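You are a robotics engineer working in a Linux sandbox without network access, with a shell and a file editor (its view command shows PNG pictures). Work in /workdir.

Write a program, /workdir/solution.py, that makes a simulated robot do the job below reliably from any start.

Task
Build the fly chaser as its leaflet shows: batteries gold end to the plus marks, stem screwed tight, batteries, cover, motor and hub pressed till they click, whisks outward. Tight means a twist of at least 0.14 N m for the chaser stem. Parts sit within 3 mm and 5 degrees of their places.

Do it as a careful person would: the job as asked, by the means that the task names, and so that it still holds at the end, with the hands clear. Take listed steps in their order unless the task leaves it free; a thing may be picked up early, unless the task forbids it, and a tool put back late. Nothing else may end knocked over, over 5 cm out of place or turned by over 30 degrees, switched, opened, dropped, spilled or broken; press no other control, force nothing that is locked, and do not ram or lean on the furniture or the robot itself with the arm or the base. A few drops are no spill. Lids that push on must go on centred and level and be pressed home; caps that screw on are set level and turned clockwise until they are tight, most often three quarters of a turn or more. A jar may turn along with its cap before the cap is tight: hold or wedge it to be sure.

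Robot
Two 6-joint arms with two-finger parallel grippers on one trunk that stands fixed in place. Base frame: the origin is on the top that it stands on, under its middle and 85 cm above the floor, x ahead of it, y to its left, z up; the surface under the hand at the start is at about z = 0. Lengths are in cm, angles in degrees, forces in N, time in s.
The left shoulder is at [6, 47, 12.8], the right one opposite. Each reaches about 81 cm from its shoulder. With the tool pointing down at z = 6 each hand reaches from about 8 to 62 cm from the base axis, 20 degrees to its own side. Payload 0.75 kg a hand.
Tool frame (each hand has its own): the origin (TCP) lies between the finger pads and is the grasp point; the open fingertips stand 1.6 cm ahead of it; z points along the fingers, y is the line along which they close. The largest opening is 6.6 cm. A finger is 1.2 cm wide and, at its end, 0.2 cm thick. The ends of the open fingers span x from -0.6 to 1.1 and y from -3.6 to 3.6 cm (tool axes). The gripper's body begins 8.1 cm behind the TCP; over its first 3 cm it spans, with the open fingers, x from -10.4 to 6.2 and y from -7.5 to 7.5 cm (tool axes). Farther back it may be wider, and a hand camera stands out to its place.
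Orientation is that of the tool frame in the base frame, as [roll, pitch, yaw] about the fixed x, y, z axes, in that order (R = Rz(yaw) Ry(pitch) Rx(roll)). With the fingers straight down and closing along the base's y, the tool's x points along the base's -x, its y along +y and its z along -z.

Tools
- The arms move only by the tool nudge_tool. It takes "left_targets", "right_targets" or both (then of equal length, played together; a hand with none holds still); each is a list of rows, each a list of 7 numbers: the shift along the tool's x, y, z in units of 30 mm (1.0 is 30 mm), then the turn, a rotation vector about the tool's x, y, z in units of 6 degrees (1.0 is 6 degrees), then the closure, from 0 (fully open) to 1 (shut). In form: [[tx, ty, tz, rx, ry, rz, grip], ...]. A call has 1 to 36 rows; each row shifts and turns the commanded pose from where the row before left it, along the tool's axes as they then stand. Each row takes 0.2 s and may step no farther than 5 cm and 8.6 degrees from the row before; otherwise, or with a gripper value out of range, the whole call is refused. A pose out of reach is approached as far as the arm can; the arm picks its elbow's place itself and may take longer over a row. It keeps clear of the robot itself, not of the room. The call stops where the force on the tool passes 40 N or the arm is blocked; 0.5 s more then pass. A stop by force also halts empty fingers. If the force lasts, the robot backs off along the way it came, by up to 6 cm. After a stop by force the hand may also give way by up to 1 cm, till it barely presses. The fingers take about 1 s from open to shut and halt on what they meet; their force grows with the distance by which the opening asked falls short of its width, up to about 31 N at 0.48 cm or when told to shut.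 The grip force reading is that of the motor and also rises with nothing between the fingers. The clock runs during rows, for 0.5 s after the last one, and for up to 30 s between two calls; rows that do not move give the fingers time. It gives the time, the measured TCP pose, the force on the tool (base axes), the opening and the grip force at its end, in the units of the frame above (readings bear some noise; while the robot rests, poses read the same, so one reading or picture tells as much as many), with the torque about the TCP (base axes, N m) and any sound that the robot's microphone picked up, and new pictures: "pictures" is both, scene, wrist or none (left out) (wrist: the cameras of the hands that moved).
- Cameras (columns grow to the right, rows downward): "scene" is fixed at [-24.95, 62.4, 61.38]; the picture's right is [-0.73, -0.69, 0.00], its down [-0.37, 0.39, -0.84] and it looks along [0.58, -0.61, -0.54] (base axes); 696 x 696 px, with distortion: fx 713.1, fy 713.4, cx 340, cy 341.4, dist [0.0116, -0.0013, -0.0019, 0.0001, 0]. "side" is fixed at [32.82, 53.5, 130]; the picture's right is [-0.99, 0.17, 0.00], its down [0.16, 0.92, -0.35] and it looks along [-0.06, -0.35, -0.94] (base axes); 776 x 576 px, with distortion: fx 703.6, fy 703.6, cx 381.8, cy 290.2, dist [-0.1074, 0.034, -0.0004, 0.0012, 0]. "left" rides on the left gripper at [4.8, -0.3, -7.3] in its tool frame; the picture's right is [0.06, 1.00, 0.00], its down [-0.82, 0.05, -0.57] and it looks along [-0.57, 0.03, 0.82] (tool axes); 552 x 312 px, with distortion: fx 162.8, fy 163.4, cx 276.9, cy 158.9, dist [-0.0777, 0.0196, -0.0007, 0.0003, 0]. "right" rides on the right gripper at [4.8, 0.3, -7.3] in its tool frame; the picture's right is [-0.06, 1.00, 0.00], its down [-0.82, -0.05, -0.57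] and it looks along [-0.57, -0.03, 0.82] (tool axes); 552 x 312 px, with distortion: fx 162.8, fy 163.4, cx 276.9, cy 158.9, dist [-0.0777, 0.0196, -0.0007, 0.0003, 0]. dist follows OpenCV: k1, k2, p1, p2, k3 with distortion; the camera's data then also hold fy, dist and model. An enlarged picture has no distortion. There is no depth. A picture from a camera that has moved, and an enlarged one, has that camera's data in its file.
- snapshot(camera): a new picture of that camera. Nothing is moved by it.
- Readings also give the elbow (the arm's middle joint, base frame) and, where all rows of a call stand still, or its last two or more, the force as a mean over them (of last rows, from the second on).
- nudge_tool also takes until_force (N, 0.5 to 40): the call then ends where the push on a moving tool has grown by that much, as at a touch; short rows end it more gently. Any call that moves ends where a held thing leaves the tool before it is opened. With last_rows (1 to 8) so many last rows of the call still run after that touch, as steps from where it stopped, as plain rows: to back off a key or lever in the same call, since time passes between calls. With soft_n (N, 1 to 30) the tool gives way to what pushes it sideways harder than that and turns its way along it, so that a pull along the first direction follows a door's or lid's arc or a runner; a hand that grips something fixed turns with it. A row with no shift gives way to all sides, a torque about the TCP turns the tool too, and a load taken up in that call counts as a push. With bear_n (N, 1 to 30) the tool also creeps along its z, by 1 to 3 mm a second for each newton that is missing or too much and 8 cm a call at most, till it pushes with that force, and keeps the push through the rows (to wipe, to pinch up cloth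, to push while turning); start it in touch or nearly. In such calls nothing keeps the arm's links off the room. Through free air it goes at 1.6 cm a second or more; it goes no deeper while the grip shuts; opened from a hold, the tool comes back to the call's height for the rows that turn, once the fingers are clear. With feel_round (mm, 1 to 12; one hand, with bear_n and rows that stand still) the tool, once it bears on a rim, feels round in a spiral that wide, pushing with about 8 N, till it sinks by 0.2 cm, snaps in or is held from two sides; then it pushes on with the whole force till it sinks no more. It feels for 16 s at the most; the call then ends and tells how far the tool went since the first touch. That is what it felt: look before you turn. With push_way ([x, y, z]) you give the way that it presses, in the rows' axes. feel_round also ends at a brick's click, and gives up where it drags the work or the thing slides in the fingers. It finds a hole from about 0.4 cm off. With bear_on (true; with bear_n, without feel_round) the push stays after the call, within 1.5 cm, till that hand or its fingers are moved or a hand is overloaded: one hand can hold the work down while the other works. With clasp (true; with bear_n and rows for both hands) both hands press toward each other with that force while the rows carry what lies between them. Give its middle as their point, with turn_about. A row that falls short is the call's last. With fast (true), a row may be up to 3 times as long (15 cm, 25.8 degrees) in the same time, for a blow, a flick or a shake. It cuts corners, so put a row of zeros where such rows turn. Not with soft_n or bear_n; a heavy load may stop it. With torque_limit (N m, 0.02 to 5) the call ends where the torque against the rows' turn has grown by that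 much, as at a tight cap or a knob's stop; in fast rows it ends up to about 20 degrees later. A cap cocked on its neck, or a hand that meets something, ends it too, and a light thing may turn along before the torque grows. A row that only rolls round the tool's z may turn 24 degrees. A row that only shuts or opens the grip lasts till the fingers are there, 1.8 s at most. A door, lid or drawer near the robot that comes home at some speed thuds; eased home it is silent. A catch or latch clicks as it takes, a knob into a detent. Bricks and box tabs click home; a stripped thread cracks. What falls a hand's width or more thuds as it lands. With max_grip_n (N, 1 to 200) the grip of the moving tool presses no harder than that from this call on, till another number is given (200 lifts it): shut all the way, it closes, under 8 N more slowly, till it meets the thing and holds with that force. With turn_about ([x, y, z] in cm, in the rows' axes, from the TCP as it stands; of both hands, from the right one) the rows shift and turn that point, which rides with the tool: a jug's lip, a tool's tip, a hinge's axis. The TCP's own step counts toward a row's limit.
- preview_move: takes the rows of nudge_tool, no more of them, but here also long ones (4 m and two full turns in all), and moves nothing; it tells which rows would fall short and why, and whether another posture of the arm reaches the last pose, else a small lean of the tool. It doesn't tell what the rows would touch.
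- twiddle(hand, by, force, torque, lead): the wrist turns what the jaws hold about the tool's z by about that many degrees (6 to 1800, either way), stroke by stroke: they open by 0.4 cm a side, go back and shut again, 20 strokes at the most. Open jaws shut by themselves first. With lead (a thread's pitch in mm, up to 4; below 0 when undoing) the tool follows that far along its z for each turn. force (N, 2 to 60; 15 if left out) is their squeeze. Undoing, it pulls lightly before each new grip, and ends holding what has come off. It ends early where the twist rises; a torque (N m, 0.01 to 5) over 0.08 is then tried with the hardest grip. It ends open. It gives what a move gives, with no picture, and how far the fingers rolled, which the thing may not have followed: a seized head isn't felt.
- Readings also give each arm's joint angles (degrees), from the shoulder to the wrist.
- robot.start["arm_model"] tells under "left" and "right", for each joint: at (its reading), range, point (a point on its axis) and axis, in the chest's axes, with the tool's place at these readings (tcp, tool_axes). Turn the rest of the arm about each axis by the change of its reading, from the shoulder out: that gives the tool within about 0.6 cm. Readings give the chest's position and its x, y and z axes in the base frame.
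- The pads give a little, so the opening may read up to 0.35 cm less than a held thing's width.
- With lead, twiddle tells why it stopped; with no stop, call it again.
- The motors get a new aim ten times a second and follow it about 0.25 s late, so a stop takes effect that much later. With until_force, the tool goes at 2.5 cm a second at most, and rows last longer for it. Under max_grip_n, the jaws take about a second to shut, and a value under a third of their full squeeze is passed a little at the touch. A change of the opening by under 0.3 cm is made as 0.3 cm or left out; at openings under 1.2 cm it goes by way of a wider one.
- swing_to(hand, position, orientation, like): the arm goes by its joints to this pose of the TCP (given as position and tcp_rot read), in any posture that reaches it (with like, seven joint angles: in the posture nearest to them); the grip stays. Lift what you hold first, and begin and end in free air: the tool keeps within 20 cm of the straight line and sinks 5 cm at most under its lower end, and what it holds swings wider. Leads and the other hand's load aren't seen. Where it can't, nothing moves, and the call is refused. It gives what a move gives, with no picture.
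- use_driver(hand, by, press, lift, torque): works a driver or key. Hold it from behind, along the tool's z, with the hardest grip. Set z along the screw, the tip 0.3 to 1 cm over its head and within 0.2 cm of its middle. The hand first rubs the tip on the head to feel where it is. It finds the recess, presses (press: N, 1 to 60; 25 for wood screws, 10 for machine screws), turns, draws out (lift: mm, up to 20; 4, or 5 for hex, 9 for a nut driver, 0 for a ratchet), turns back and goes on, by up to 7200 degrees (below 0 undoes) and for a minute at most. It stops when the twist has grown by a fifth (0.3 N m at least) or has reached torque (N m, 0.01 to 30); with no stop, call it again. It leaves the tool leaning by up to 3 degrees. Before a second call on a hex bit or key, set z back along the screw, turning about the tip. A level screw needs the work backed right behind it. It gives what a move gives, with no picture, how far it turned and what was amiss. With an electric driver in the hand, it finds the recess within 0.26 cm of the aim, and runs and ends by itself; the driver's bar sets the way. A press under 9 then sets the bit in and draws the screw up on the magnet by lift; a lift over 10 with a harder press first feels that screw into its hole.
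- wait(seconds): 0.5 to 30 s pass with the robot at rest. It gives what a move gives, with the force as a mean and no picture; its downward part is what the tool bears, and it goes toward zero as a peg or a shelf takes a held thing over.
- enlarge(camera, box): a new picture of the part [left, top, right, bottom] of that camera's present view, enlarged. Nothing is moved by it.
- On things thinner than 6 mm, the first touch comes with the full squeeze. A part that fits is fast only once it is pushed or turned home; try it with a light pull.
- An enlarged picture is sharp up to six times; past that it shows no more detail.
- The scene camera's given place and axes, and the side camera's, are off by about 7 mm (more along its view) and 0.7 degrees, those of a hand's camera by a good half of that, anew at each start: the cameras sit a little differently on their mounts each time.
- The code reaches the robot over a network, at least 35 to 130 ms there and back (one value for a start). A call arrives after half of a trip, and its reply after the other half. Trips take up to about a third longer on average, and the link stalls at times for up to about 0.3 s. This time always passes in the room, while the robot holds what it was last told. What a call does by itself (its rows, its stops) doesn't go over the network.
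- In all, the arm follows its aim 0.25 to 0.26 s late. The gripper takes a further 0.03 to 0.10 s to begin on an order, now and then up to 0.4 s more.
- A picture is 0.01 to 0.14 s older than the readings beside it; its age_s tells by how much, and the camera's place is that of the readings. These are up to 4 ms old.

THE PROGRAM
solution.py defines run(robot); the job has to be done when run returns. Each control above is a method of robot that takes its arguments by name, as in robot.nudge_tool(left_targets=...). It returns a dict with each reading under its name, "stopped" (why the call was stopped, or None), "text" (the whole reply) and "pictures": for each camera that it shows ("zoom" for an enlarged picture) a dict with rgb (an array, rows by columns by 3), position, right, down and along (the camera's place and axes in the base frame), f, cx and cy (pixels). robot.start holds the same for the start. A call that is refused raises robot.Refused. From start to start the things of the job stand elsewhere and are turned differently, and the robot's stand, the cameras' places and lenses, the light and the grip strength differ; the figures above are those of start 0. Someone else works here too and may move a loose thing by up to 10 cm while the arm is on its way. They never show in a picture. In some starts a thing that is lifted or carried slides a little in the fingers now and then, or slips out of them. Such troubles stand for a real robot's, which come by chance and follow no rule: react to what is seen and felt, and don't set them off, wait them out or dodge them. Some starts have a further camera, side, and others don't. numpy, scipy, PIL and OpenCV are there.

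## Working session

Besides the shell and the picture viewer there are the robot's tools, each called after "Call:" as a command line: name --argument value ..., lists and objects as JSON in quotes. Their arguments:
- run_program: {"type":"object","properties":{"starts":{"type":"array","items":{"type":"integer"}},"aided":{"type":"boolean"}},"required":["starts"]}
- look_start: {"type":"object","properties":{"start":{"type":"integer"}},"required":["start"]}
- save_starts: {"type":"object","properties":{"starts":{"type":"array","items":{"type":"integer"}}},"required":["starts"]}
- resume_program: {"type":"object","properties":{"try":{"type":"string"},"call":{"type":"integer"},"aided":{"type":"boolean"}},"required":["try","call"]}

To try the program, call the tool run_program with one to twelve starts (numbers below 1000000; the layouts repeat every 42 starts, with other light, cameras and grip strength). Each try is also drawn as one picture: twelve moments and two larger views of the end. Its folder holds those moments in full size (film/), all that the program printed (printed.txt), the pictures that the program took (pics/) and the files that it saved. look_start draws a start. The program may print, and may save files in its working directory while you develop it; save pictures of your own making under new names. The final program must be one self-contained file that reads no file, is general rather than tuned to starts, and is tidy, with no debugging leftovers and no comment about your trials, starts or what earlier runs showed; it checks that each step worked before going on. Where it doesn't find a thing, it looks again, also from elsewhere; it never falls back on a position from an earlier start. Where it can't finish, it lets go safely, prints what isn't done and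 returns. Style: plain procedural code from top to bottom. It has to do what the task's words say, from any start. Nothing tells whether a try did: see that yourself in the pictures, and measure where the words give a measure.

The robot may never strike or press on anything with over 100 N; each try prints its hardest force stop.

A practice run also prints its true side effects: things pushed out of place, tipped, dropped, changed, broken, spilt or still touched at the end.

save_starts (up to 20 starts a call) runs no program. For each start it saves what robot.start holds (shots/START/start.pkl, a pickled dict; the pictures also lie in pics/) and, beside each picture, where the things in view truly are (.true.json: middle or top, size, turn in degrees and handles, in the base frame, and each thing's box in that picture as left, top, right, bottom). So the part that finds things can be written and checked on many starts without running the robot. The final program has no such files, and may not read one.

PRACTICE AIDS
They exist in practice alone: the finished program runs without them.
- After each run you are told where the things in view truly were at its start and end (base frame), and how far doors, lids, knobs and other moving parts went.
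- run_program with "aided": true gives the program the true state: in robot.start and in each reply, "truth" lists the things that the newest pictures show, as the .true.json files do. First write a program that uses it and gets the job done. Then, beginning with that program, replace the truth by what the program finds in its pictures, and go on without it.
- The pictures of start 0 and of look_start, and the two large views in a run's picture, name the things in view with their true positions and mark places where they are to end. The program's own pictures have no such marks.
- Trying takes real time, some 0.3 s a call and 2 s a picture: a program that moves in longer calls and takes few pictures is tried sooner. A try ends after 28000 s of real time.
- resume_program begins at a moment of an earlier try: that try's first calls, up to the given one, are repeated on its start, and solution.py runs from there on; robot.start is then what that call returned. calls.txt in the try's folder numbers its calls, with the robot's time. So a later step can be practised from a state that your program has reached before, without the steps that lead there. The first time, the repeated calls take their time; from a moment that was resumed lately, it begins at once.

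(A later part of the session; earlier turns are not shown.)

```bash
cd /workdir; cat src/g_find.py src/h_room.py
```

```text
# ---------------------------------------------------------------------------
# Finding things in the pictures
# ---------------------------------------------------------------------------

UPRIGHT, UPSIDE_DOWN, ON_LEFT, ON_RIGHT, ON_END = (0, 0, 0), (180, 0, 0), (90, 0, 0), (-90, 0, 0), (0, -90, 0)
# For each part: the paint to look for and about how many square cm of it show, the step between the yaws that are
# tried, and the ways that it may lie, each with the span of yaws that look different.  The likely ways come first.
PARTS = dict(
    base=dict(paint=TEAL, area=110, step=10, likely=1, rests=[(UPRIGHT, 360)]),
    battery=dict(paint=BLUE, area=7, step=20, likely=1, rests=[(UPRIGHT, 360), (ON_END, 1), ((0, 90, 0), 1)]),
    cover=dict(paint=WHITE, area=50, step=12, likely=1, rests=[(UPRIGHT, 180), (ON_LEFT, 360), (ON_END, 360), (UPSIDE_DOWN, 180)]),
    stem=dict(paint=None, step=7.5, likely=1, rests=[(UPRIGHT, 1), (ON_LEFT, 360)]),
    motor=dict(paint=TEAL, area=18, step=20, likely=1, rests=[(ON_LEFT, 360), (UPRIGHT, 1)]),
    hub=dict(paint=RED, area=12, step=15, likely=3, rests=[(UPRIGHT, 180), (ON_LEFT, 360), (UPSIDE_DOWN, 180), (ON_END, 360)]),
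    whisk=dict(paint=PINK, area=30, step=8, likely=4, rests=[((0, 5, 0), 360), (ON_LEFT, 360), (ON_RIGHT, 360), (UPSIDE_DOWN, 360)]))
CELL = 0.5
GROUND = np.moveaxis(np.mgrid[7:58:CELL, -42:60:CELL, 1.8:2], 0, -1)[:, :, 0]


def named(name):
    return [body for body in state['things'] if body['name'] == name]


def middle_of(body):
    corners = body['shape']['points']
    return apply(body['T'], (corners.min(0) + corners.max(0)) / 2)


def lies_over(name, points, margin=0.0):
    return np.any([(abs(apply(inv(body['T']), points)[..., :2]) < body['shape']['bounds'][0, 1, :2] - margin).all(-1)
                   for body in named(name)], 0)


def resting(name, rest, yaw, point):
    """The pose of a part that lies at a point."""
    body = make_body(name, turn(yaw * Z) @ turn(rest))
    level = BOARD_Z * lies_over('board', point) + DECK_Z * lies_over('base', point, 0.5) * (name != 'base')
    return shift(*(point - middle_of(body))[:2], level - corners_of(body)[:, 2].min()) @ body['T']


def at_pixels(image, view, points):
    """What an image of the view's size holds where these points show, and 0 outside."""
    px, depth = project(view, points)
    inside = in_picture(view, px) & (depth > 1)
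    px = np.where(inside[..., None], px, 0).round().astype(int)
    return image[px[..., 1], px[..., 0]] * inside


def solid_things(*left_out):
    return [body for body in things_but(*left_out) if body['name'] not in ('table', 'board', 'zone')]


def surroundings(*left_out):
    """The shapes and poses of the things that may hide others."""
    return [dict(shape=body['shape'], T=body['T']) for body in things_but(*left_out) if body['name'] not in ('table', 'zone', 'trunk')]


def unexplained(views, *left_out):
    """Copies of views in which the known things are covered up."""
    return [dict(view, open=sight_map(view, solid_things(*left_out))) for view in views]


def paint_map(views, paint):
    """How much of a paint shows at each place of the table."""
    total, weight = np.zeros(GROUND.shape[:2]), np.full(GROUND.shape[:2], 0.05)
    for view in views:
        sight = at_pixels(view['open'], view, GROUND) * unit(view['T'][:3, 3] - GROUND)[..., 2] ** 3
        total += sight * at_pixels(nearness_maps(view, 4)[paint], view, GROUND) / 255
        weight += sight
    return total / weight


def patches(views, paint, area):
    """The middles of the patches of a paint, first those whose area is nearest to this; white stands out only on the board."""
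    mask = (paint_map(views, paint) > 0.35) & ((paint != WHITE) | lies_over('board', GROUND, 1.5))
    count, labels = cv2.connectedComponents(cv2.morphologyEx(mask.astype(np.uint8), cv2.MORPH_CLOSE, np.ones((3, 3))))
    cells = [GROUND[labels == k] for k in range(1, count)]
    cells = sorted((c for c in cells if len(c) * CELL ** 2 > area / 12), key=lambda c: abs(np.log(len(c) * CELL ** 2 / area)))
    return [(c.min(0) + c.max(0)) / 2 for c in cells[:6]]


def best_views(views, points, count):
    """The views that show these points best, from different sides."""
    toward = np.array([view['T'][:3, 3] for view in views]) - np.mean(points, 0)
    worth = np.array([at_pixels(view['open'], view, points).mean() ** 2 * min(view['f'] / far, 14)
                      for view, far in zip(views, norm(toward))]) * unit(toward)[:, 2]
    chosen = []
    while len(chosen) < count and worth.max() > 0.2:
        chosen.append(views[worth.argmax()])
        worth *= (0.3 + 0.7 * ramp(angle(toward, toward[worth.argmax()]), 0, 30)) * (worth < worth.max())
    return chosen


def guesses(views, name, point, radius, rests):
    """The best scores and poses of a part near a point: for each way of lying, two that point differently."""
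    part, found = PARTS[name], []
    near = best_views(views, point + disc_of(radius, radius / 2), 2 if part['paint'] in PLAIN else 4)
    for rest, span in rests:
        poses = [resting(name, rest, yaw, point) for yaw in np.arange(0, span, part['step'])]
        tried = sorted(search(near, SHAPES[name], poses, disc_of(radius, 0.45)), key=lambda guess: -guess[0])
        found += tried[:1] + [guess for guess in tried if norm(gap(guess[1], tried[0][1])[3:]) > 70][:1]
    return found


def refine(views, body, reach, doubt=(0.8, 10, np.eye(3)), stands_for=None):
    """Fits a body to views, among the other things; returns how well it matches."""
    trial = dict(shape=body['shape'], T=body['T'], info=spread(*doubt))
    lines = fit(views, [trial] + surroundings(body, stands_for), reach, count=160)
    if DRAW[0] and reach != 10 or DRAW[0] > 1: dump(views, lines)  # debug
    body.update({key: trial[key] for key in ('T', 'match', 'seen', 'proof', 'cov')})
    return body['match'] if body['seen'] > 25 else 0.0


def skin_of(body):
    return apply(body['T'], body['shape']['skin'][:, :3])


def fitted(views, name, found, stands_for=None):
    """The best guesses that match once they are fitted, and lie on the table and not within other things."""
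    found = sorted(found, key=lambda guess: -guess[0])[:6]
    bodies = [make_body(name, T) for score, T in found if score > max(0.6 * found[0][0], 0.08)]
    bodies = [body for body in bodies if refine(best_views(views, skin_of(body), 4), body, 10, stands_for=stands_for) > 0.38]
    return [body for body in bodies if corners_of(body)[:, 2].min() < 5.5
            and clearance(carried(body['T'], body['shape']['skin']), solid_things(stands_for)).min() > -1.2]


def find_near(views, name, point, radius, rests, stands_for=None):
    """The pose of a part near a point that most of the views' edges speak for."""
    bodies = fitted(views, name, guesses(views, name, point, radius, rests), stands_for)
    return max(bodies, key=lambda body: body['proof'] * (1 + 0.1 * body['T'][2, 2]), default=None)


def candidates(views, name, any_way=False):
    """Yields the places on the table where a part may lie, the likeliest first."""
    part, views = PARTS[name], unexplained(views)
    rests, weak = part['rests'][:None if any_way else part['likely']], []
    for point in patches(views, part['paint'], part['area']) if part['paint'] else ():
        body = find_near(views, name, point, 4, rests)
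        if body is not None and body['match'] > 0.55:
            yield body
        elif body is not None:
            weak.append(body)
    yield from sorted(weak, key=lambda body: -body['match'])
    if part['paint'] not in PLAIN:
        found = [guess for point in GROUND[8::18, 8::18].reshape(-1, 3) for guess in guesses(views, name, point, 6.4, rests)]
        yield from sorted(fitted(views, name, found), key=lambda body: -body['match'])


# ---------------------------------------------------------------------------
# Getting to know the table: survey, calibration and the things that stand about
# ---------------------------------------------------------------------------

# Places of the tool for the survey: x, y toward the hand's own side, z, and how far it leans forward.
SURVEY = dict(left=[(18, 33, 25, 0), (33, 36, 27, 15), (25, 28, 31, 50), (35, 15, 26, 15), (18, 10, 25, 0)],
              right=[(18, 20, 25, 0), (33, 22, 27, 15), (25, 8, 31, 50), (35, 3, 26, 15), (18, -1, 25, 0)])


def zone(x, y, z, T=np.eye(4)):
    """A box that the arms keep out of."""
    return dict(name='zone', shape=make_shape([(HIDDEN, box(x, y, z))]), T=T)


def wide_views(hand):
    """Two pictures that cover what the camera sees above the fingers."""
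    return [picture(hand, (column, 0), 150) for column in (150, 402)]


def survey():
    """Pictures of the whole table by the empty hands; after trouble they are taken from other places."""
    views = []
    for hand in [hand for hand in HANDS if state[hand]['held'] is None]:
        park(OTHER[hand])
        grip(hand, FULL_OPENING)
        for x, y, z, tilt in SURVEY[hand]:
            T = pose(rot(-tilt * Y) @ DOWN, (x, y * np.sign(SHOULDER[hand][1]), z))
            T = moved(T, min(state['doubt'], 3) * state['random'].uniform(-1, 1, 6) * [1, 1.5, 0, 2, 2, 10])
            postures = joints_for(hand, np.array([shift(-0.5 * up, 0, up) @ T for up in (0, 4, 8, 12)]))
            postures = postures[joint_room(postures) > 3]
            for joints in postures[room_at(hand, postures, obstacles(hand)) > 3][:1]:
                with suppress(NoWay):
                    travel(hand, joints)
                    views += wide_views(hand)
    if not views:
        raise Trouble('there is no room to look from')
    return views


def circle_base(base):
    """Close-ups of the base from postures that differ as much as they can."""
    views, weights = [], [2, 2, 2, 1, 1, 0.7]
    for hand in HANDS[::-1]:
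        park(OTHER[hand])
        used = [posture(hand)]
        for _ in range(6):
            postures = viewpoints(hand, middle_of(base), (21, 33), (40, 90))[0]
            novelty = cdist(postures * weights, np.array(used) * weights).min(1)
            for k in np.argsort(0.15 * effort(hand, postures) - np.minimum(novelty, 90))[:1]:
                used.append(postures[k])
                travel(hand, postures[k])
                views += [close_up(hand, corners_of(base), 3.5), picture(hand)]
    return views[::2], views[1::2]


def slid_pose(views, body, radius, yaws):
    """The likeliest pose of a big thing that may be slid within a radius, and turned by these yaws."""
    poses = [moved(body['T'], np.r_[0, 0, 0, yaw * Z]) for yaw in yaws]
    return max(search(views, body['shape'], poses, disc_of(radius, 0.7), 0.8), key=lambda guess: guess[0])[1]


def find_furniture(views, name, point, radius, yaws):
    """Looks for a big thing that stands level on the table near a point."""
    body = make_body(name, shift(*point[:2], 0))
    views = best_views(views, skin_of(body), 6)
    body['T'] = slid_pose(views, body, radius, yaws)
    return body if refine(views, body, 14, ((2, 2, 0.1), (0.3, 0.3, 4))) > 0.3 else None


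def calibrate(views):
    """Finds the joints' offsets, the base and the board.  Returns all the views that were used."""
    bases = [base for view in views for base in islice(candidates([view], 'base'), 1)]
    if not bases:
        raise Trouble('the base is not in sight')
    base = max(bases, key=lambda body: body['proof'])
    close, wide = circle_base(base)
    sightings = [s for view in close for s in sighting(view, base, 6)]
    if min(sum(s['hand'] == hand for s in sightings) for hand in HANDS) < 4:
        raise Trouble('the base did not show in enough pictures')
    solve_offsets(sightings, [base])
    for view in views + close + wide:
        place_view(view)
    wood = cv2.blur(paint_map(views, WOOD), (int(62 / CELL), int(23 / CELL)), borderType=cv2.BORDER_CONSTANT)
    board = find_furniture(views, 'board', GROUND.reshape(-1, 3)[wood.argmax()], 4, range(-6, 7, 2))
    if board is None:
        raise Trouble('the board is not in sight')
    sightings = [s for view in close for s in sighting(view, base, 0)] + [s for view in wide + views for s in sighting(view, board, 1)]
    misfits = solve_offsets(sightings, [base, board])
    note('cal',len(sightings),misfits.round(0),state['left']['offsets'],state['right']['offsets'])  # debug
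    if min(sum(s['hand'] == hand and s['body'] is base and m < 8 for s, m in zip(sightings, misfits)) for hand in HANDS) < 4:
        raise Trouble('the sightings of the base do not agree')
    state['things'] += [board, base]
    return [place_view(view) for view in views + wide]


def furnish(views):
    """Adds what stands behind the board, and keeps the arms high beyond its ends and where nothing was made out."""
    board = named('board')[0]['T']
    things = [zone((-13, 3), (43, 90), (0, 11), board), zone((3, 50), (51, 90), (0, 30), board),
              zone((8, 18), (-80, -38), (0, 4), board), zone((18, 40), (-80, -33), (0, 19), board)]
    for name, x, y, radius, yaw, unseen in (('leaflet', 26, -10, 8, 9, ((13, 40), (-35, 14), (0, 27))),
                                            ('scale', 27, 22, 10, 20, ((13, 45), (10, 35), (0, 21))),
                                            ('printer', 26, 41, 5, 6, ((9, 40), (33, 51), (0, 11)))):
        body = find_furniture(views, name, apply(board, (x, y, 0)), radius, np.linspace(-yaw, yaw, 7))
        things.append(zone(*unseen, board) if body is None else body)
    return things
```

```bash
cd /workdir; cat src/i_grasp.py src/j_hold.py
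```

```text
# ---------------------------------------------------------------------------
# Choosing grasps
# ---------------------------------------------------------------------------

def grasps(points, toward, closing, width, beyond, tilts=(0,), cost=0.0, seats=False, aside=0.2):
    """A family of grasps about points of a part: the fingers come toward them, leaning by the tilts about the line
    that they close along, and their tips reach beyond them, or less far at a cost."""
    poses, costs = [], []
    for (k, point), tilt, less, side in product(enumerate(points), tilts, (0, 0.3, 0.55), BOTH):
        z, slant = rot(tilt * closing) @ toward, np.radians(abs(tilt))
        R = frames(np.cross(side * closing, z), z)
        depth = (beyond - less - 0.6 * np.sin(slant)) / np.cos(slant)
        if depth > 0.1 and beyond - less > 0.22:
            poses.append(pose(R, point) @ shift(-aside, 0, min(depth, beyond + 0.2) - 1.58))
            costs.append(cost + 1.5 * k + 4 * less + 10 * (beyond - less < 0.3) + abs(tilt) / 10)
    return dict(poses=np.array(poses), costs=np.array(costs), width=width, seats=seats)


def clear_of_hand(name, family):
    """The grasps of a family that keep the part away from the gripper's body and its camera."""
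    keep = clearance(carried(family['poses'], HAND_BALLS), [make_body(name, np.eye(4))]).min(1) > 2.6
    return dict(family, poses=family['poses'][keep], costs=family['costs'][keep])


SOME_TILTS, ALL_TILTS = (0, 12, -12, 24, -24), (0, 12, -12, 24, -24, 36, -36, 48, -48)
GRASPS = {name: [clear_of_hand(name, family) for family in families] for name, families in dict(
    battery=[grasps([(0, 0, 0)], -Z, Y, 1.44, 0.8, ALL_TILTS, seats=True),
             grasps([(1.7, 0, 0), (-1.7, 0, 0)], -Z, Y, 1.44, 0.8, ALL_TILTS, 3),
             grasps([(0, 0, 0.25)], -Z, X, 5.0, 0.45, (0,), 5)] + [
        grasps([(1.8 * k, 0, 0)], -k * X, Y, 1.44, 0.7, SOME_TILTS, 5) for k in BOTH],
    cover=[grasps([(0, 0, 3.3)], -Z, Y, 1.32, 0.75, SOME_TILTS + (36, -36), seats=True),
           grasps([(0, 0, 3.3)], -Z, X, 4.02, 0.75, SOME_TILTS, 5, seats=True)] + [
        grasps([(0, 3.27 * k, 0.8)], Z, Y, 0.2, 0.8, ALL_TILTS, 5) for k in BOTH] + [
        grasps([(1.3 * k, 0, 3.3)], -k * X, Y, 1.32, 0.7, (0,), 5) for k in BOTH],
    stem=[grasps([(0, 0, 10)], -Z, Y, 2.18, 1.2, SOME_TILTS, seats=True),
          grasps([(0, 0, 8.5), (0, 0, 6), (0, 0, 4)], -X, Y, 2.18, 1.0, ALL_TILTS, 1, seats=True)],
    motor=[grasps([(0, 0, 2.6)], -Z, Y, 3.4, 1.2, SOME_TILTS, seats=True),
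           grasps([(0, 0, 2.3), (0, 0, 1.2)], -X, Y, 3.4, 1.0, ALL_TILTS, 1, seats=True)],
    hub=[grasps([(0, 0, 0.85)], -Z, Y, 1.79, 0.65, SOME_TILTS + (36, -36), seats=True),
         grasps([(2.1, 0, 0.85)], -Z, Y, 1.44, 0.65, ALL_TILTS, 4, seats=True),
         grasps([(0, 0, 0.85)], -Z, X, 5.4, 0.65, SOME_TILTS, 6, seats=True),
         grasps([(2.1, 0, 0.8)], Z, Y, 1.44, 0.6, SOME_TILTS, 3)] + [
        grasps([(2.1, 0, 0.8)], k * Y, Z, 1.59, 0.6, SOME_TILTS, 3) for k in BOTH] + [
        grasps([(2.1, 0, 0.8)], -X, closing, 1.5, 0.6, SOME_TILTS, 4) for closing in (Y, Z)],
    whisk=[grasps([(0, 0, 0.85)], -Z, Y, 1.4, 0.65, SOME_TILTS + (36, -36), seats=True)] + [
        grasps([(3.5, 0, 1), (5, 0, 1), (7, 0, 1)], k * Y, Z, 0.18, 0.7, SOME_TILTS, 3) for k in BOTH] + [
        grasps([(3, 0, 1), (4.5, 0, 1)], k * Z, Y, 1.6, 0.7, ALL_TILTS[:7], 12) for k in BOTH] + [
        grasps([(0, 0, -0.65)], Z, closing, 0.8, 0.5, SOME_TILTS, 3) for closing in (X, Y)]).items()}
ROUND = np.arange(0, 360, 12)
ALIKE = dict(battery=hinge(0, ROUND), cover=hinge(2, [0, 180]), stem=hinge(2, ROUND),
             motor=hinge(2, ROUND), hub=hinge(2, [0, 180]), whisk=hinge(2, [0]))
SPARE = (1.8, 0.8)
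BACK_OFF = 5.0
NONE = dict(cost=np.inf)
WAYS = {'direct': dict(cost=0, tries=200), 'handover': dict(cost=12, tries=10), 'relay': dict(cost=20, tries=3),
        'two handovers': dict(cost=28, tries=4)}


def comfort(postures):
    """A cost for postures near the joints' stops or with the wrist straight or much twisted."""
    cost = np.maximum(18 - joint_room(postures), 0) / 4 + np.maximum(35 - abs(postures[..., 4]), 0) / 8
    cost += np.maximum(abs(postures[..., 3]) - 50, 0) / 25 + np.maximum(postures[..., 2] - 125, 0) / 5
    return np.where((joint_room(postures) > 2.5) & (abs(postures[..., 4]) > 12), cost, np.inf)


def work_costs(hand, poses, away, width, bodies, near=0.05, needed=BACK_OFF):
    """The cost of bringing the tool to each of these poses, with the fingers so far open, by a way that is free for so many cm.

    The fingers should keep more than a least clearance, above all at their sides."""
    postures = joints_for(hand, poses)
    cost, balls = comfort(postures), hand_balls(width)
    for far, least in ((0, near - 0.25), (BACK_OFF / 2, near - 0.15), (BACK_OFF, 0.4), (1.7 * BACK_OFF, 0.4)):
        ok, barred = np.flatnonzero(np.isfinite(cost)), np.inf if far <= needed else 3.0
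        back = poses[ok]
        back[:, :3, 3] += far * np.broadcast_to(away, (len(poses), 3))[ok]
        joints = joints_for(hand, back, postures[ok])
        strain = np.where(abs(joints - postures[ok]).max(1) < 35, comfort(joints) / 4, np.inf)
        cost[ok] += np.minimum(strain, barred)
        joints, ok = joints[np.isfinite(strain)], ok[np.isfinite(strain)]
        if len(ok):
            arm = arm_balls(hand, joints, balls)
            room = clearance(arm, bodies)
            fingers, rest = room[:, :FINGERS].min(1), room[:, FINGERS:].min(1)
            cost[ok] += np.where((fingers > least) & (rest > 0.6), np.maximum(2.5 - rest, 0), barred)
            if far == 0:
                beside = clearance(arm[:, :FINGERS] + [0, 0, 0.25, 0.25], bodies, 1).min(1)
                cost[ok] += 6 * np.maximum(0.25 - fingers, 0) + 100 * np.maximum(near - fingers, 0)
                cost[ok] += 40 * np.maximum(near - beside, 0) * (near > 0)
    return cost


def pick_costs(hand, body, poses, width):
    """For each of these poses of the tool, the cost of taking a part of this width there, and how far to open for it."""
    costs, widths, bodies = np.full(len(poses), np.inf), np.zeros(len(poses)), things_but(body)
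    tried = np.flatnonzero((poses[:, 2, 2] < -0.35) & (abs(poses[:, 2, 1]) < 0.5))
    for extra, spare in enumerate(SPARE):
        cost = 3 * extra + work_costs(hand, poses[tried], -poses[tried, :3, 2], min(width + spare, FULL_OPENING), bodies)
        better = cost < costs[tried]
        costs[tried[better]], widths[tried[better]] = cost[better], min(width + spare, FULL_OPENING)
        tried = tried[cost > 8]
    ok = np.flatnonzero(np.isfinite(costs))
    costs[ok] += work_costs(hand, poses[ok], Z, width, bodies, -np.inf, BACK_OFF / 2) / 3
    for T in state['failed']:
        costs += 12 * ramp(norm(poses[:, :3, 3] - T[:3, 3]), 1.5, 0.5)
    return costs + 10 * abs(poses[:, 2, 1]) + state['random'].uniform(0, state['doubt'], len(poses)), widths


def picks(hand, body, family, leans=(0,)):
    """The ways of taking a lying part with the grasps of a family; where the hand leans aside, the part tips as it is gripped."""
    holds = (ALIKE[body['name']][:, None] @ family['poses']).reshape(-1, 4, 4)
    reaches = (holds @ shift(Z) @ hinge(0, leans)[:, None] @ shift(-Z)).reshape(-1, 4, 4)
    costs, widths = pick_costs(hand, body, body['T'] @ reaches, family['width'])
    costs += np.repeat(np.abs(leans), len(holds)) * 0.7
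    count = len(family['costs'])
    best = costs.reshape(-1, count).argmin(0) * count + np.arange(count)
    return [dict(hand=hand, cost=costs[k] + cost, grasp=holds[k % len(holds)], reach=reaches[k], open=widths[k],
                 width=family['width'], seats=family['seats']) for k, cost in zip(best, family['costs']) if np.isfinite(costs[k])]


def seat_costs(hand, body, goals, grasps, width):
    """The costs of setting a part down, for each goal and grasp, and those goals; they include the poses that look alike."""
    goals = (np.array(goals)[:, None] @ ALIKE[body['name']]).reshape(-1, 4, 4)
    flat = (goals[:, None] @ grasps).reshape(-1, 4, 4)
    costs = np.full(len(flat), np.inf)
    level = np.flatnonzero((abs(flat[:, 2, 1]) < 0.25) & (flat[:, 2, 2] < 0.1))
    costs[level] = 20 * abs(flat[level, 2, 1]) + 4 * (1 + flat[level, 2, 2]) + state['random'].uniform(0, state['doubt'], len(level))
    for away in (Z + 0 * flat[:, :3, 2], -flat[:, :3, 2]):
        costs[level] += work_costs(hand, flat[level], away[level], width + 0.5, things_but(body), -0.12) / 2
        level = level[np.isfinite(costs[level])]
    costs[level] += abs(joints_for(hand, flat[level])[:, 5]) / 120
    return costs.reshape(len(goals), -1), goals


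def offers(hand, body, goals):
    """The grasps that a hand may take a part over with: those that set it at a goal or, without goals, all."""
    found = []
    for family in GRASPS[body['name']]:
        if family['seats'] or goals is None:
            costs = family['costs'] + (seat_costs(hand, body, goals, family['poses'], family['width'])[0].min(0) if goals else 0)
            found += [dict(hand=hand, cost=cost, grasp=alike @ grasp, open=min(family['width'] + SPARE[0], FULL_OPENING),
                           width=family['width'], seats=family['seats'])
                      for grasp, cost in zip(family['poses'], costs) if np.isfinite(cost) for alike in ALIKE[body['name']]]
    return found


def beside(hold, takes):
    """The best of the takes that leave room for the hand that holds the part."""
    takes = [take for take in takes if take['grasp'][:3, 2] @ hold['grasp'][:3, 2] < 0.52]
    takes = sorted(takes, key=lambda take: take['cost'] + state['random'].uniform(0, 4))[:250]
    giving = [dict(balls=carried(hold['grasp'] @ shift(-back * Z), hand_balls(hold['width'] + spare))) for back, spare in ((0, 0), (1.5, 1))]
    rooms = (clearance(carried(take['grasp'], hand_balls(take['open'])), giving, 1).min() for take in takes)
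    return [dict(take, cost=take['cost'] + 12 * max(0.6 - room, 0)) for take, room in zip(takes, rooms) if room > 0.15]


def meetings(hold, body, takes):
    """Yields the ways for the other hand to take a part from this hold, the best first; each tells the giver's posture."""
    giver, taker, random = hold['hand'], OTHER[hold['hand']], state['random']
    if not takes:
        return
    places = np.zeros((4000, 4, 4)) + np.eye(4)
    places[:, :3, :3] = Rotation.random(len(places), random_state=random).as_matrix()
    places[:, :3, 3] = random.uniform((18, -22, 12), (38, 22, 30), (len(places), 3))
    postures = joints_for(giver, places @ hold['grasp'])
    costs = comfort(postures) + abs(places[:, 1, 3]) / 20 + (places[:, 2, 3] - 12) / 8
    keep = np.flatnonzero(costs < 6)[:400]
    skin = carried(inv(hold['grasp']), body['shape']['skin'])
    keep = keep[room_at(giver, postures[keep], things_but(body), np.vstack([hand_balls(hold['width']), skin])) > 3.5]
    poses = places[keep, None] @ np.array([take['grasp'] for take in takes])
    costs = costs[keep, None] + comfort(joints_for(taker, poses)) + [take['cost'] for take in takes] + 2 * poses[..., 2, 2]
    for k in np.argsort(costs, axis=None)[:80]:
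        i, j = divmod(k, len(takes))
        T, own, joints = poses[i, j][None], (places[keep[i]] @ hold['grasp'])[None], postures[keep[i]]
        bodies = things_but(body) + [dict(balls=arm_balls(giver, joints, hand_balls(hold['width'])))]
        cost = costs[i, j] + work_costs(taker, T, -T[:, :3, 2], takes[j]['open'], bodies)[0]
        if np.isfinite(cost):
            bodies[-1] = dict(balls=arm_balls(taker, joints_for(taker, T[0]), hand_balls(takes[j]['width'])))
            if np.isfinite(work_costs(giver, own, -own[:, :3, 2], hold['width'] + 1, bodies)[0]):
                yield dict(takes[j], reach=takes[j]['grasp'], cost=cost, posture=joints)


def lay_places(hold, body):
    """Free places on the board where a hand can lay a part from this hold, each with its cost, the best first."""
    name, board = body['name'], named('board')
    rests = [rest for rest, _ in PARTS[name]['rests'] if name != 'battery' or rest == UPRIGHT]
    goals = np.array([resting(name, rest, yaw, apply(board[0]['T'], (x, y, 0))) for rest in rests
                      for yaw, x, y in state['random'].uniform((0, -8, -27), (360, 8, 27), (120, 3))])
    skins = carried(shift(0.5 * Z) @ goals, body['shape']['skin'])
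    goals = goals[(clearance(skins, solid_things(body)).min(1) > 3) & (clearance(skins, board).min(1) > 0)
                  & lies_over('board', skins[..., :3], 1).all(1)]
    if not len(goals):
        return []
    costs, goals = seat_costs(hold['hand'], body, shift(0.2 * Z) @ goals, hold['grasp'][None], hold['width'])
    costs, goals = costs.reshape(-1, len(ALIKE[name])), goals.reshape(-1, len(ALIKE[name]), 4, 4)
    places = [dict(cost=row.min(), place=alike[row.argmin()]) for row, alike in zip(costs, goals) if np.isfinite(row.min())]
    return sorted(places, key=lambda place: place['cost'])


def way_on(hold, body, goals, way):
    """The first step, with the cost of all, for getting a held part to one of the goals in this way."""
    hand, other = hold['hand'], OTHER[hold['hand']]
    if way == 'direct' and hold['seats']:
        return dict(cost=seat_costs(hand, body, goals, hold['grasp'][None], hold['width'])[0].min())
    if way == 'handover':
        return next(meetings(hold, body, beside(hold, offers(other, body, goals))), NONE)
    if way == 'two handovers':
        finals = offers(hand, body, goals)
        takes = list(islice((take for take in beside(hold, offers(other, body, None)) if beside(take, finals)), 25)) if finals else []
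        for meeting in islice(meetings(hold, body, takes), 0, 30, 5):
            last = next(meetings(meeting, body, beside(meeting, finals)), None)
            if last is not None:
                return dict(meeting, cost=meeting['cost'] + last['cost'] / 2)
    if way == 'relay':
        finishers, others = [hand for hand in HANDS if offers(hand, body, goals)], state['things']
        places = sorted(lay_places(hold, body), key=lambda lay: lay['cost'] + min(
            [norm(lay['place'][:3, 3] - SHOULDER[finisher]) / 3 for finisher in finishers], default=0))[:6]
        try:
            state['things'] = things_but(body)
            return cheapest(dict(lay, cost=lay['cost'] + choose_pick(dict(body, T=lay['place']), goals, ['direct'])['cost'])
                            for lay in places)
        finally:
            state['things'] = others
    return NONE


def cheapest(plans):
    return min(plans, key=lambda plan: plan['cost'], default=NONE)


def choose_pick(body, goals, ways=tuple(WAYS)):
    """The best way to take a lying part so that it can be brought to one of the goals."""
    finishers, best = [hand for hand in HANDS if offers(hand, body, goals)], NONE
    for leans in [(0,)] + [(-24, -12, 12, 24)] * (len(ALIKE[body['name']]) < 3 and len(ways) > 1):
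        if best['cost'] < 30:
            break
        kinds = [sorted(picks(hand, body, family, leans), key=lambda hold: hold['cost']) for hand in HANDS
                 for family in GRASPS[body['name']] if len(ways) > 1 or (family['seats'] and hand in finishers)]
        ranked = sorted(((hold['cost'] + 2 * rank, hold) for kind in kinds for rank, hold in enumerate(kind)), key=lambda entry: entry[0])
        for way in ways:
            holds = [hold for _, hold in ranked if way == 'relay' or (OTHER[hold['hand']] if way == 'handover' else hold['hand']) in finishers]
            for hold in holds[:WAYS[way]['tries']]:
                if hold['cost'] + WAYS[way]['cost'] + 3 * (way != 'direct') < best['cost']:
                    best = cheapest([best, dict(hold, way=way, cost=hold['cost'] + WAYS[way]['cost'] + way_on(hold, body, goals, way)['cost'])])
    return best


# ---------------------------------------------------------------------------
# Taking and holding parts
# ---------------------------------------------------------------------------

def holder():
    return next((hand for hand in HANDS if state[hand]['held'] is not None), None)


def free_hand(point):
    """The empty hand that is nearest to a point."""
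    return min(HANDS, key=lambda hand: (state[hand]['held'] is not None, norm(SHOULDER[hand] - point)))


def chaser():
    """The base and what is fixed on it."""
    return [body for body in state['things'] if body['name'] == 'base' or body.get('fixed')]


def put(body, T):
    """Gives a thing a new pose; the pieces of the chaser move together."""
    change = T @ inv(body['T'])
    for piece in chaser() if any(body is piece for piece in chaser()) else [body]:
        piece['T'] = change @ piece['T']


def two_views(hand, body, steepness=(40, 85), most_hidden=0.35):
    """Close-ups of a part from two sides, and not along it if it is long."""
    spans, views = np.ptp(body['shape']['points'], axis=0), []
    length = body['T'][:3, spans.argmax()] if spans.max() > 2.5 * np.median(spans) else None
    grip(hand, FULL_OPENING)
    for _ in range(2):
        views.append(look_at(hand, skin_of(body), solid_things(body), views, np.add((12, 18), 0.6 * spans.max()),
                             steepness, 2.2, length, most_hidden))
    return views


def best_fit(views, body, poses, doubt, reach):
    """Fits a body from where it is thought to be and from other poses, and keeps the best.  Returns how well that matches."""
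    trials = [dict(body, T=T) for T in [body['T'], *poses]]
    for trial, step in product(trials, (reach, 7)):
        trial['match'] = refine(views, trial, step, doubt, body)
    body.update(max(trials, key=lambda trial: trial['proof'] + 0.05 * abs(trial['proof']) * (trial is trials[0])))
    return body['match']


def inspect(body, target):
    """Looks at a lying part closely and finds its pose afresh, and those of its neighbours, the target's last."""
    hand = free_hand(middle_of(body))
    park(OTHER[hand])
    views = two_views(hand, body)
    found = find_near(views, body['name'], middle_of(body), 2.0, PARTS[body['name']]['rests'], body)
    if best_fit(views, body, [found['T']] if found else [], (0.5, 5), 14) < 0.45:
        body['lost'] = True
        raise Trouble(f"the {body['name']} is not where it was seen")
    note(versus(body, layout()))  # debug
    skin, board = carried(body['T'], body['shape']['skin']), named('board')[0]
    for other in things_but(body, target) + [target]:
        trial = dict(other)
        if other['name'] in (*PARTS, 'board') and clearance(skin, [other]).min() < 3:
            if refine(views, trial, 12, (0.25, 0.02 if other is board else 1), other) > 0.45 and trial['seen'] > 50:
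                note('  by', other['name'], trial['match'], gap(other['T'], trial['T']))  # debug
                put(other, trial['T'])
    lowest = min(corners_of(body), key=lambda corner: corner[2])
    level = min(board['T'][2, 3], lowest[2] - BOARD_Z * lies_over('board', lowest, 0.5))
    board['T'][2, 3] = named('table')[0]['T'][2, 3] = np.clip(level, -0.5, 0.5)


def measure_held(hand, views=(), leeway=0.1):
    """Finds how a part sits in the fingers; it may have slid between them or pivoted about their tips."""
    body, T = state[hand]['held'], tool(hand)
    if not views:
        skin = skin_of(body)
        near = norm(skin - T[:3, 3]) < 6
        views = [close_up(hand, points, 1.5) for points in ([skin] if near.all() else [skin[near], skin])]
    before, pinch = body['T'], T @ shift(0.2, 0, 1.2)
    poses = [pinch @ turn(pivot * Y) @ inv(pinch) @ body['T'] for pivot in range(-40, 41, 5)]
    found = search(views, body['shape'], poses, disc_of(2.0, 0.2, (T[:3, 0], T[:3, 2])), 0.15 + leeway / 2)
    found = [guess for _, guess in sorted(found, key=lambda guess: -guess[0])[:3]]
    match = best_fit(views, body, found, (np.add((0.2, 0, 0.2), leeway), (3, 5, 3), T[:3, :3]), 20)
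    note('held', match, gap(inv(T) @ before, inv(T) @ body['T']))  # debug
    if match < 0.4:
        body['T'] = before
        raise Trouble(f"the {body['name']} does not show in the fingers")
    body['in_hand'] = inv(tool(hand)) @ body['T']


def clear_posture(hand, T, away, near=None):
    """The posture with most room about it that the tool comes to from a pose by a straight and free way."""
    joints, fars = joints_for(hand, T, near), np.arange(2, 13)
    postures = joints_for(hand, np.array([shift(far * away) @ T for far in fars]), joints)
    postures = postures[np.cumprod((joint_room(postures) > 1) & (abs(postures - joints).max(1) < 60)) > 0]
    if not len(postures):
        raise NoWay('the place is out of reach')
    room = clearance(arm_balls(hand, postures, tool_balls(hand)), obstacles(hand))
    rest, fars = room[:, FINGERS:].min(1), fars[:len(room)]
    free = np.cumprod((rest > 0.8) | (np.diff(rest, prepend=rest[0]) > -0.05)) > 0
    return postures[np.argmax((np.minimum(room.min(1), 2.2) - 0.03 * fars - 0.4 * np.maximum(BACK_OFF - fars, 0))[free])]


def approach(hand, T, away):
    """Travels to where the tool can glide to a pose against a way."""
    travel(hand, clear_posture(hand, T, away))


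def withdraw(hand, away):
    """Glides along a way till the arm has room about it."""
    with suppress(NoWay):
        glide(hand, tool_at(hand, clear_posture(hand, tool(hand), away, posture(hand))), 1.0)


def reach_for(body, plan):
    """Brings a hand to a grasp, having checked on the way in that the part is where it was seen.  Returns the pose aimed at."""
    hand, T = plan['hand'], body['T'] @ plan['reach']
    grip(hand, plan['open'])
    approach(hand, T, -T[:3, 2])
    glide(hand, T @ shift(-3.2 * Z))
    skin, check = skin_of(body), dict(body)
    view = close_up(hand, skin[norm(skin - T[:3, 3]) < 7], 1.2)
    for reach in (24, 8):
        match = refine([view], check, reach, (0.2, 1.5), body)
    note('hover', match, check['seen'], gap(body['T'], check['T']))  # debug
    if match < 0.38 or norm(gap(T, check['T'] @ plan['reach'])[:3]) > 0.8:
        state['failed'].append(T)
        raise Trouble(f"the {body['name']} is not where it was seen")
    T = check['T'] @ plan['reach']
    settle(hand, T @ shift(-1.8 * Z))
    if creep(hand, T, 1.5 * Z, T[:3, 2], 0.12, tries=4) > 0.4:
        state['failed'].append(T)
        raise Trouble(f"the fingers do not get at the {body['name']}")
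    return T


def take(body, plan):
    hand, T = plan['hand'], reach_for(body, plan)
    in_hand = shift(gap(np.eye(4), inv(tool(hand)) @ T)[:3] * [1, 0, 1]) @ inv(plan['grasp'])
    grip(hand, 0)
    note('shut', opening(hand), state['reading'][hand + '_grip_force'])  # debug
    if not -0.33 < opening(hand) - plan['width'] < 0.3:
        grip(hand, plan['open'])
        state['failed'].append(T)
        raise Trouble(f"the fingers missed the {body['name']}")
    state[OTHER[hand]]['held'], state[hand]['held'], state['clicks'] = None, body, 0
    body.update(T=tool(hand) @ in_hand, in_hand=in_hand, width=plan['width'], seats=plan['seats'], tries=0)


def let_go(hand, spare=0.9):
    """Opens the fingers a little and draws them back."""
    state[hand]['held'] = None
    grip(hand, opening(hand) + spare)
    withdraw(hand, -tool(hand)[:3, 2])


def pick_up(body, goals):
    plan = choose_pick(body, goals)
    if np.isinf(plan['cost']):
        raise NoWay(f"no grasp brings the {body['name']} to its place")
    note('plan', plan['hand'], plan['way'], plan['cost'], plan['grasp'][:3, 3], (body['T'] @ plan['reach'])[:3, 2], plan['width'], plan['open'] - plan['width'], 'lean' * (not np.allclose(plan['grasp'], plan['reach'])))  # debug
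    park(OTHER[plan['hand']])
    take(body, plan)
    withdraw(plan['hand'], Z)


def hand_over(giver, meeting):
    """The other hand looks at the held part and takes it, and the giver draws back."""
    taker, body = OTHER[giver], state[giver]['held']
    note('meet', meeting['cost'], meeting['grasp'][:3, 3], meeting['grasp'][:3, 2])  # debug
    park(taker)
    travel(giver, meeting['posture'])
    before = body['in_hand']
    measure_held(giver)
    measure_held(giver, two_views(taker, body, (-20, 85), 0.6), 0.4)
    change = gap(before @ meeting['grasp'], body['in_hand'] @ meeting['grasp'])
    T, bodies = (body['T'] @ meeting['grasp'])[None], things_but(body) + [arm_body(giver)]
    if norm(change[:3]) > 0.6 and np.isinf(work_costs(taker, T, -T[:, :3, 2], meeting['open'], bodies, 0.3)[0]):
        raise Trouble(f"the {body['name']} has slid in the fingers")
    take(body, meeting)
    let_go(giver, 1.3)
    park(giver)


def hold_of(hand):
    body = state[hand]['held']
    return dict(hand=hand, grasp=inv(body['in_hand']), width=body['width'], seats=body['seats'])


def lay_down(hand, place=None):
    """Lays the held part on a place, or on any free one."""
    body = state[hand]['held']
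    if place is None:
        place = cheapest(lay_places(hold_of(hand), body)).get('place')
    if place is None:
        raise NoWay(f"there is no place to lay the {body['name']} down")
    note('lay', place[:3, 3], place[:3, 2])  # debug
    park(OTHER[hand])
    approach(hand, place @ inv(body['in_hand']), Z)
    measure_held(hand)
    T = place @ inv(body['in_hand'])
    settle(hand, shift(1.2 * Z) @ T)
    creep(hand, shift(-0.3 * Z) @ T, 1.5 * Z, -Z, 1, 0.4, 2)
    let_go(hand)
```

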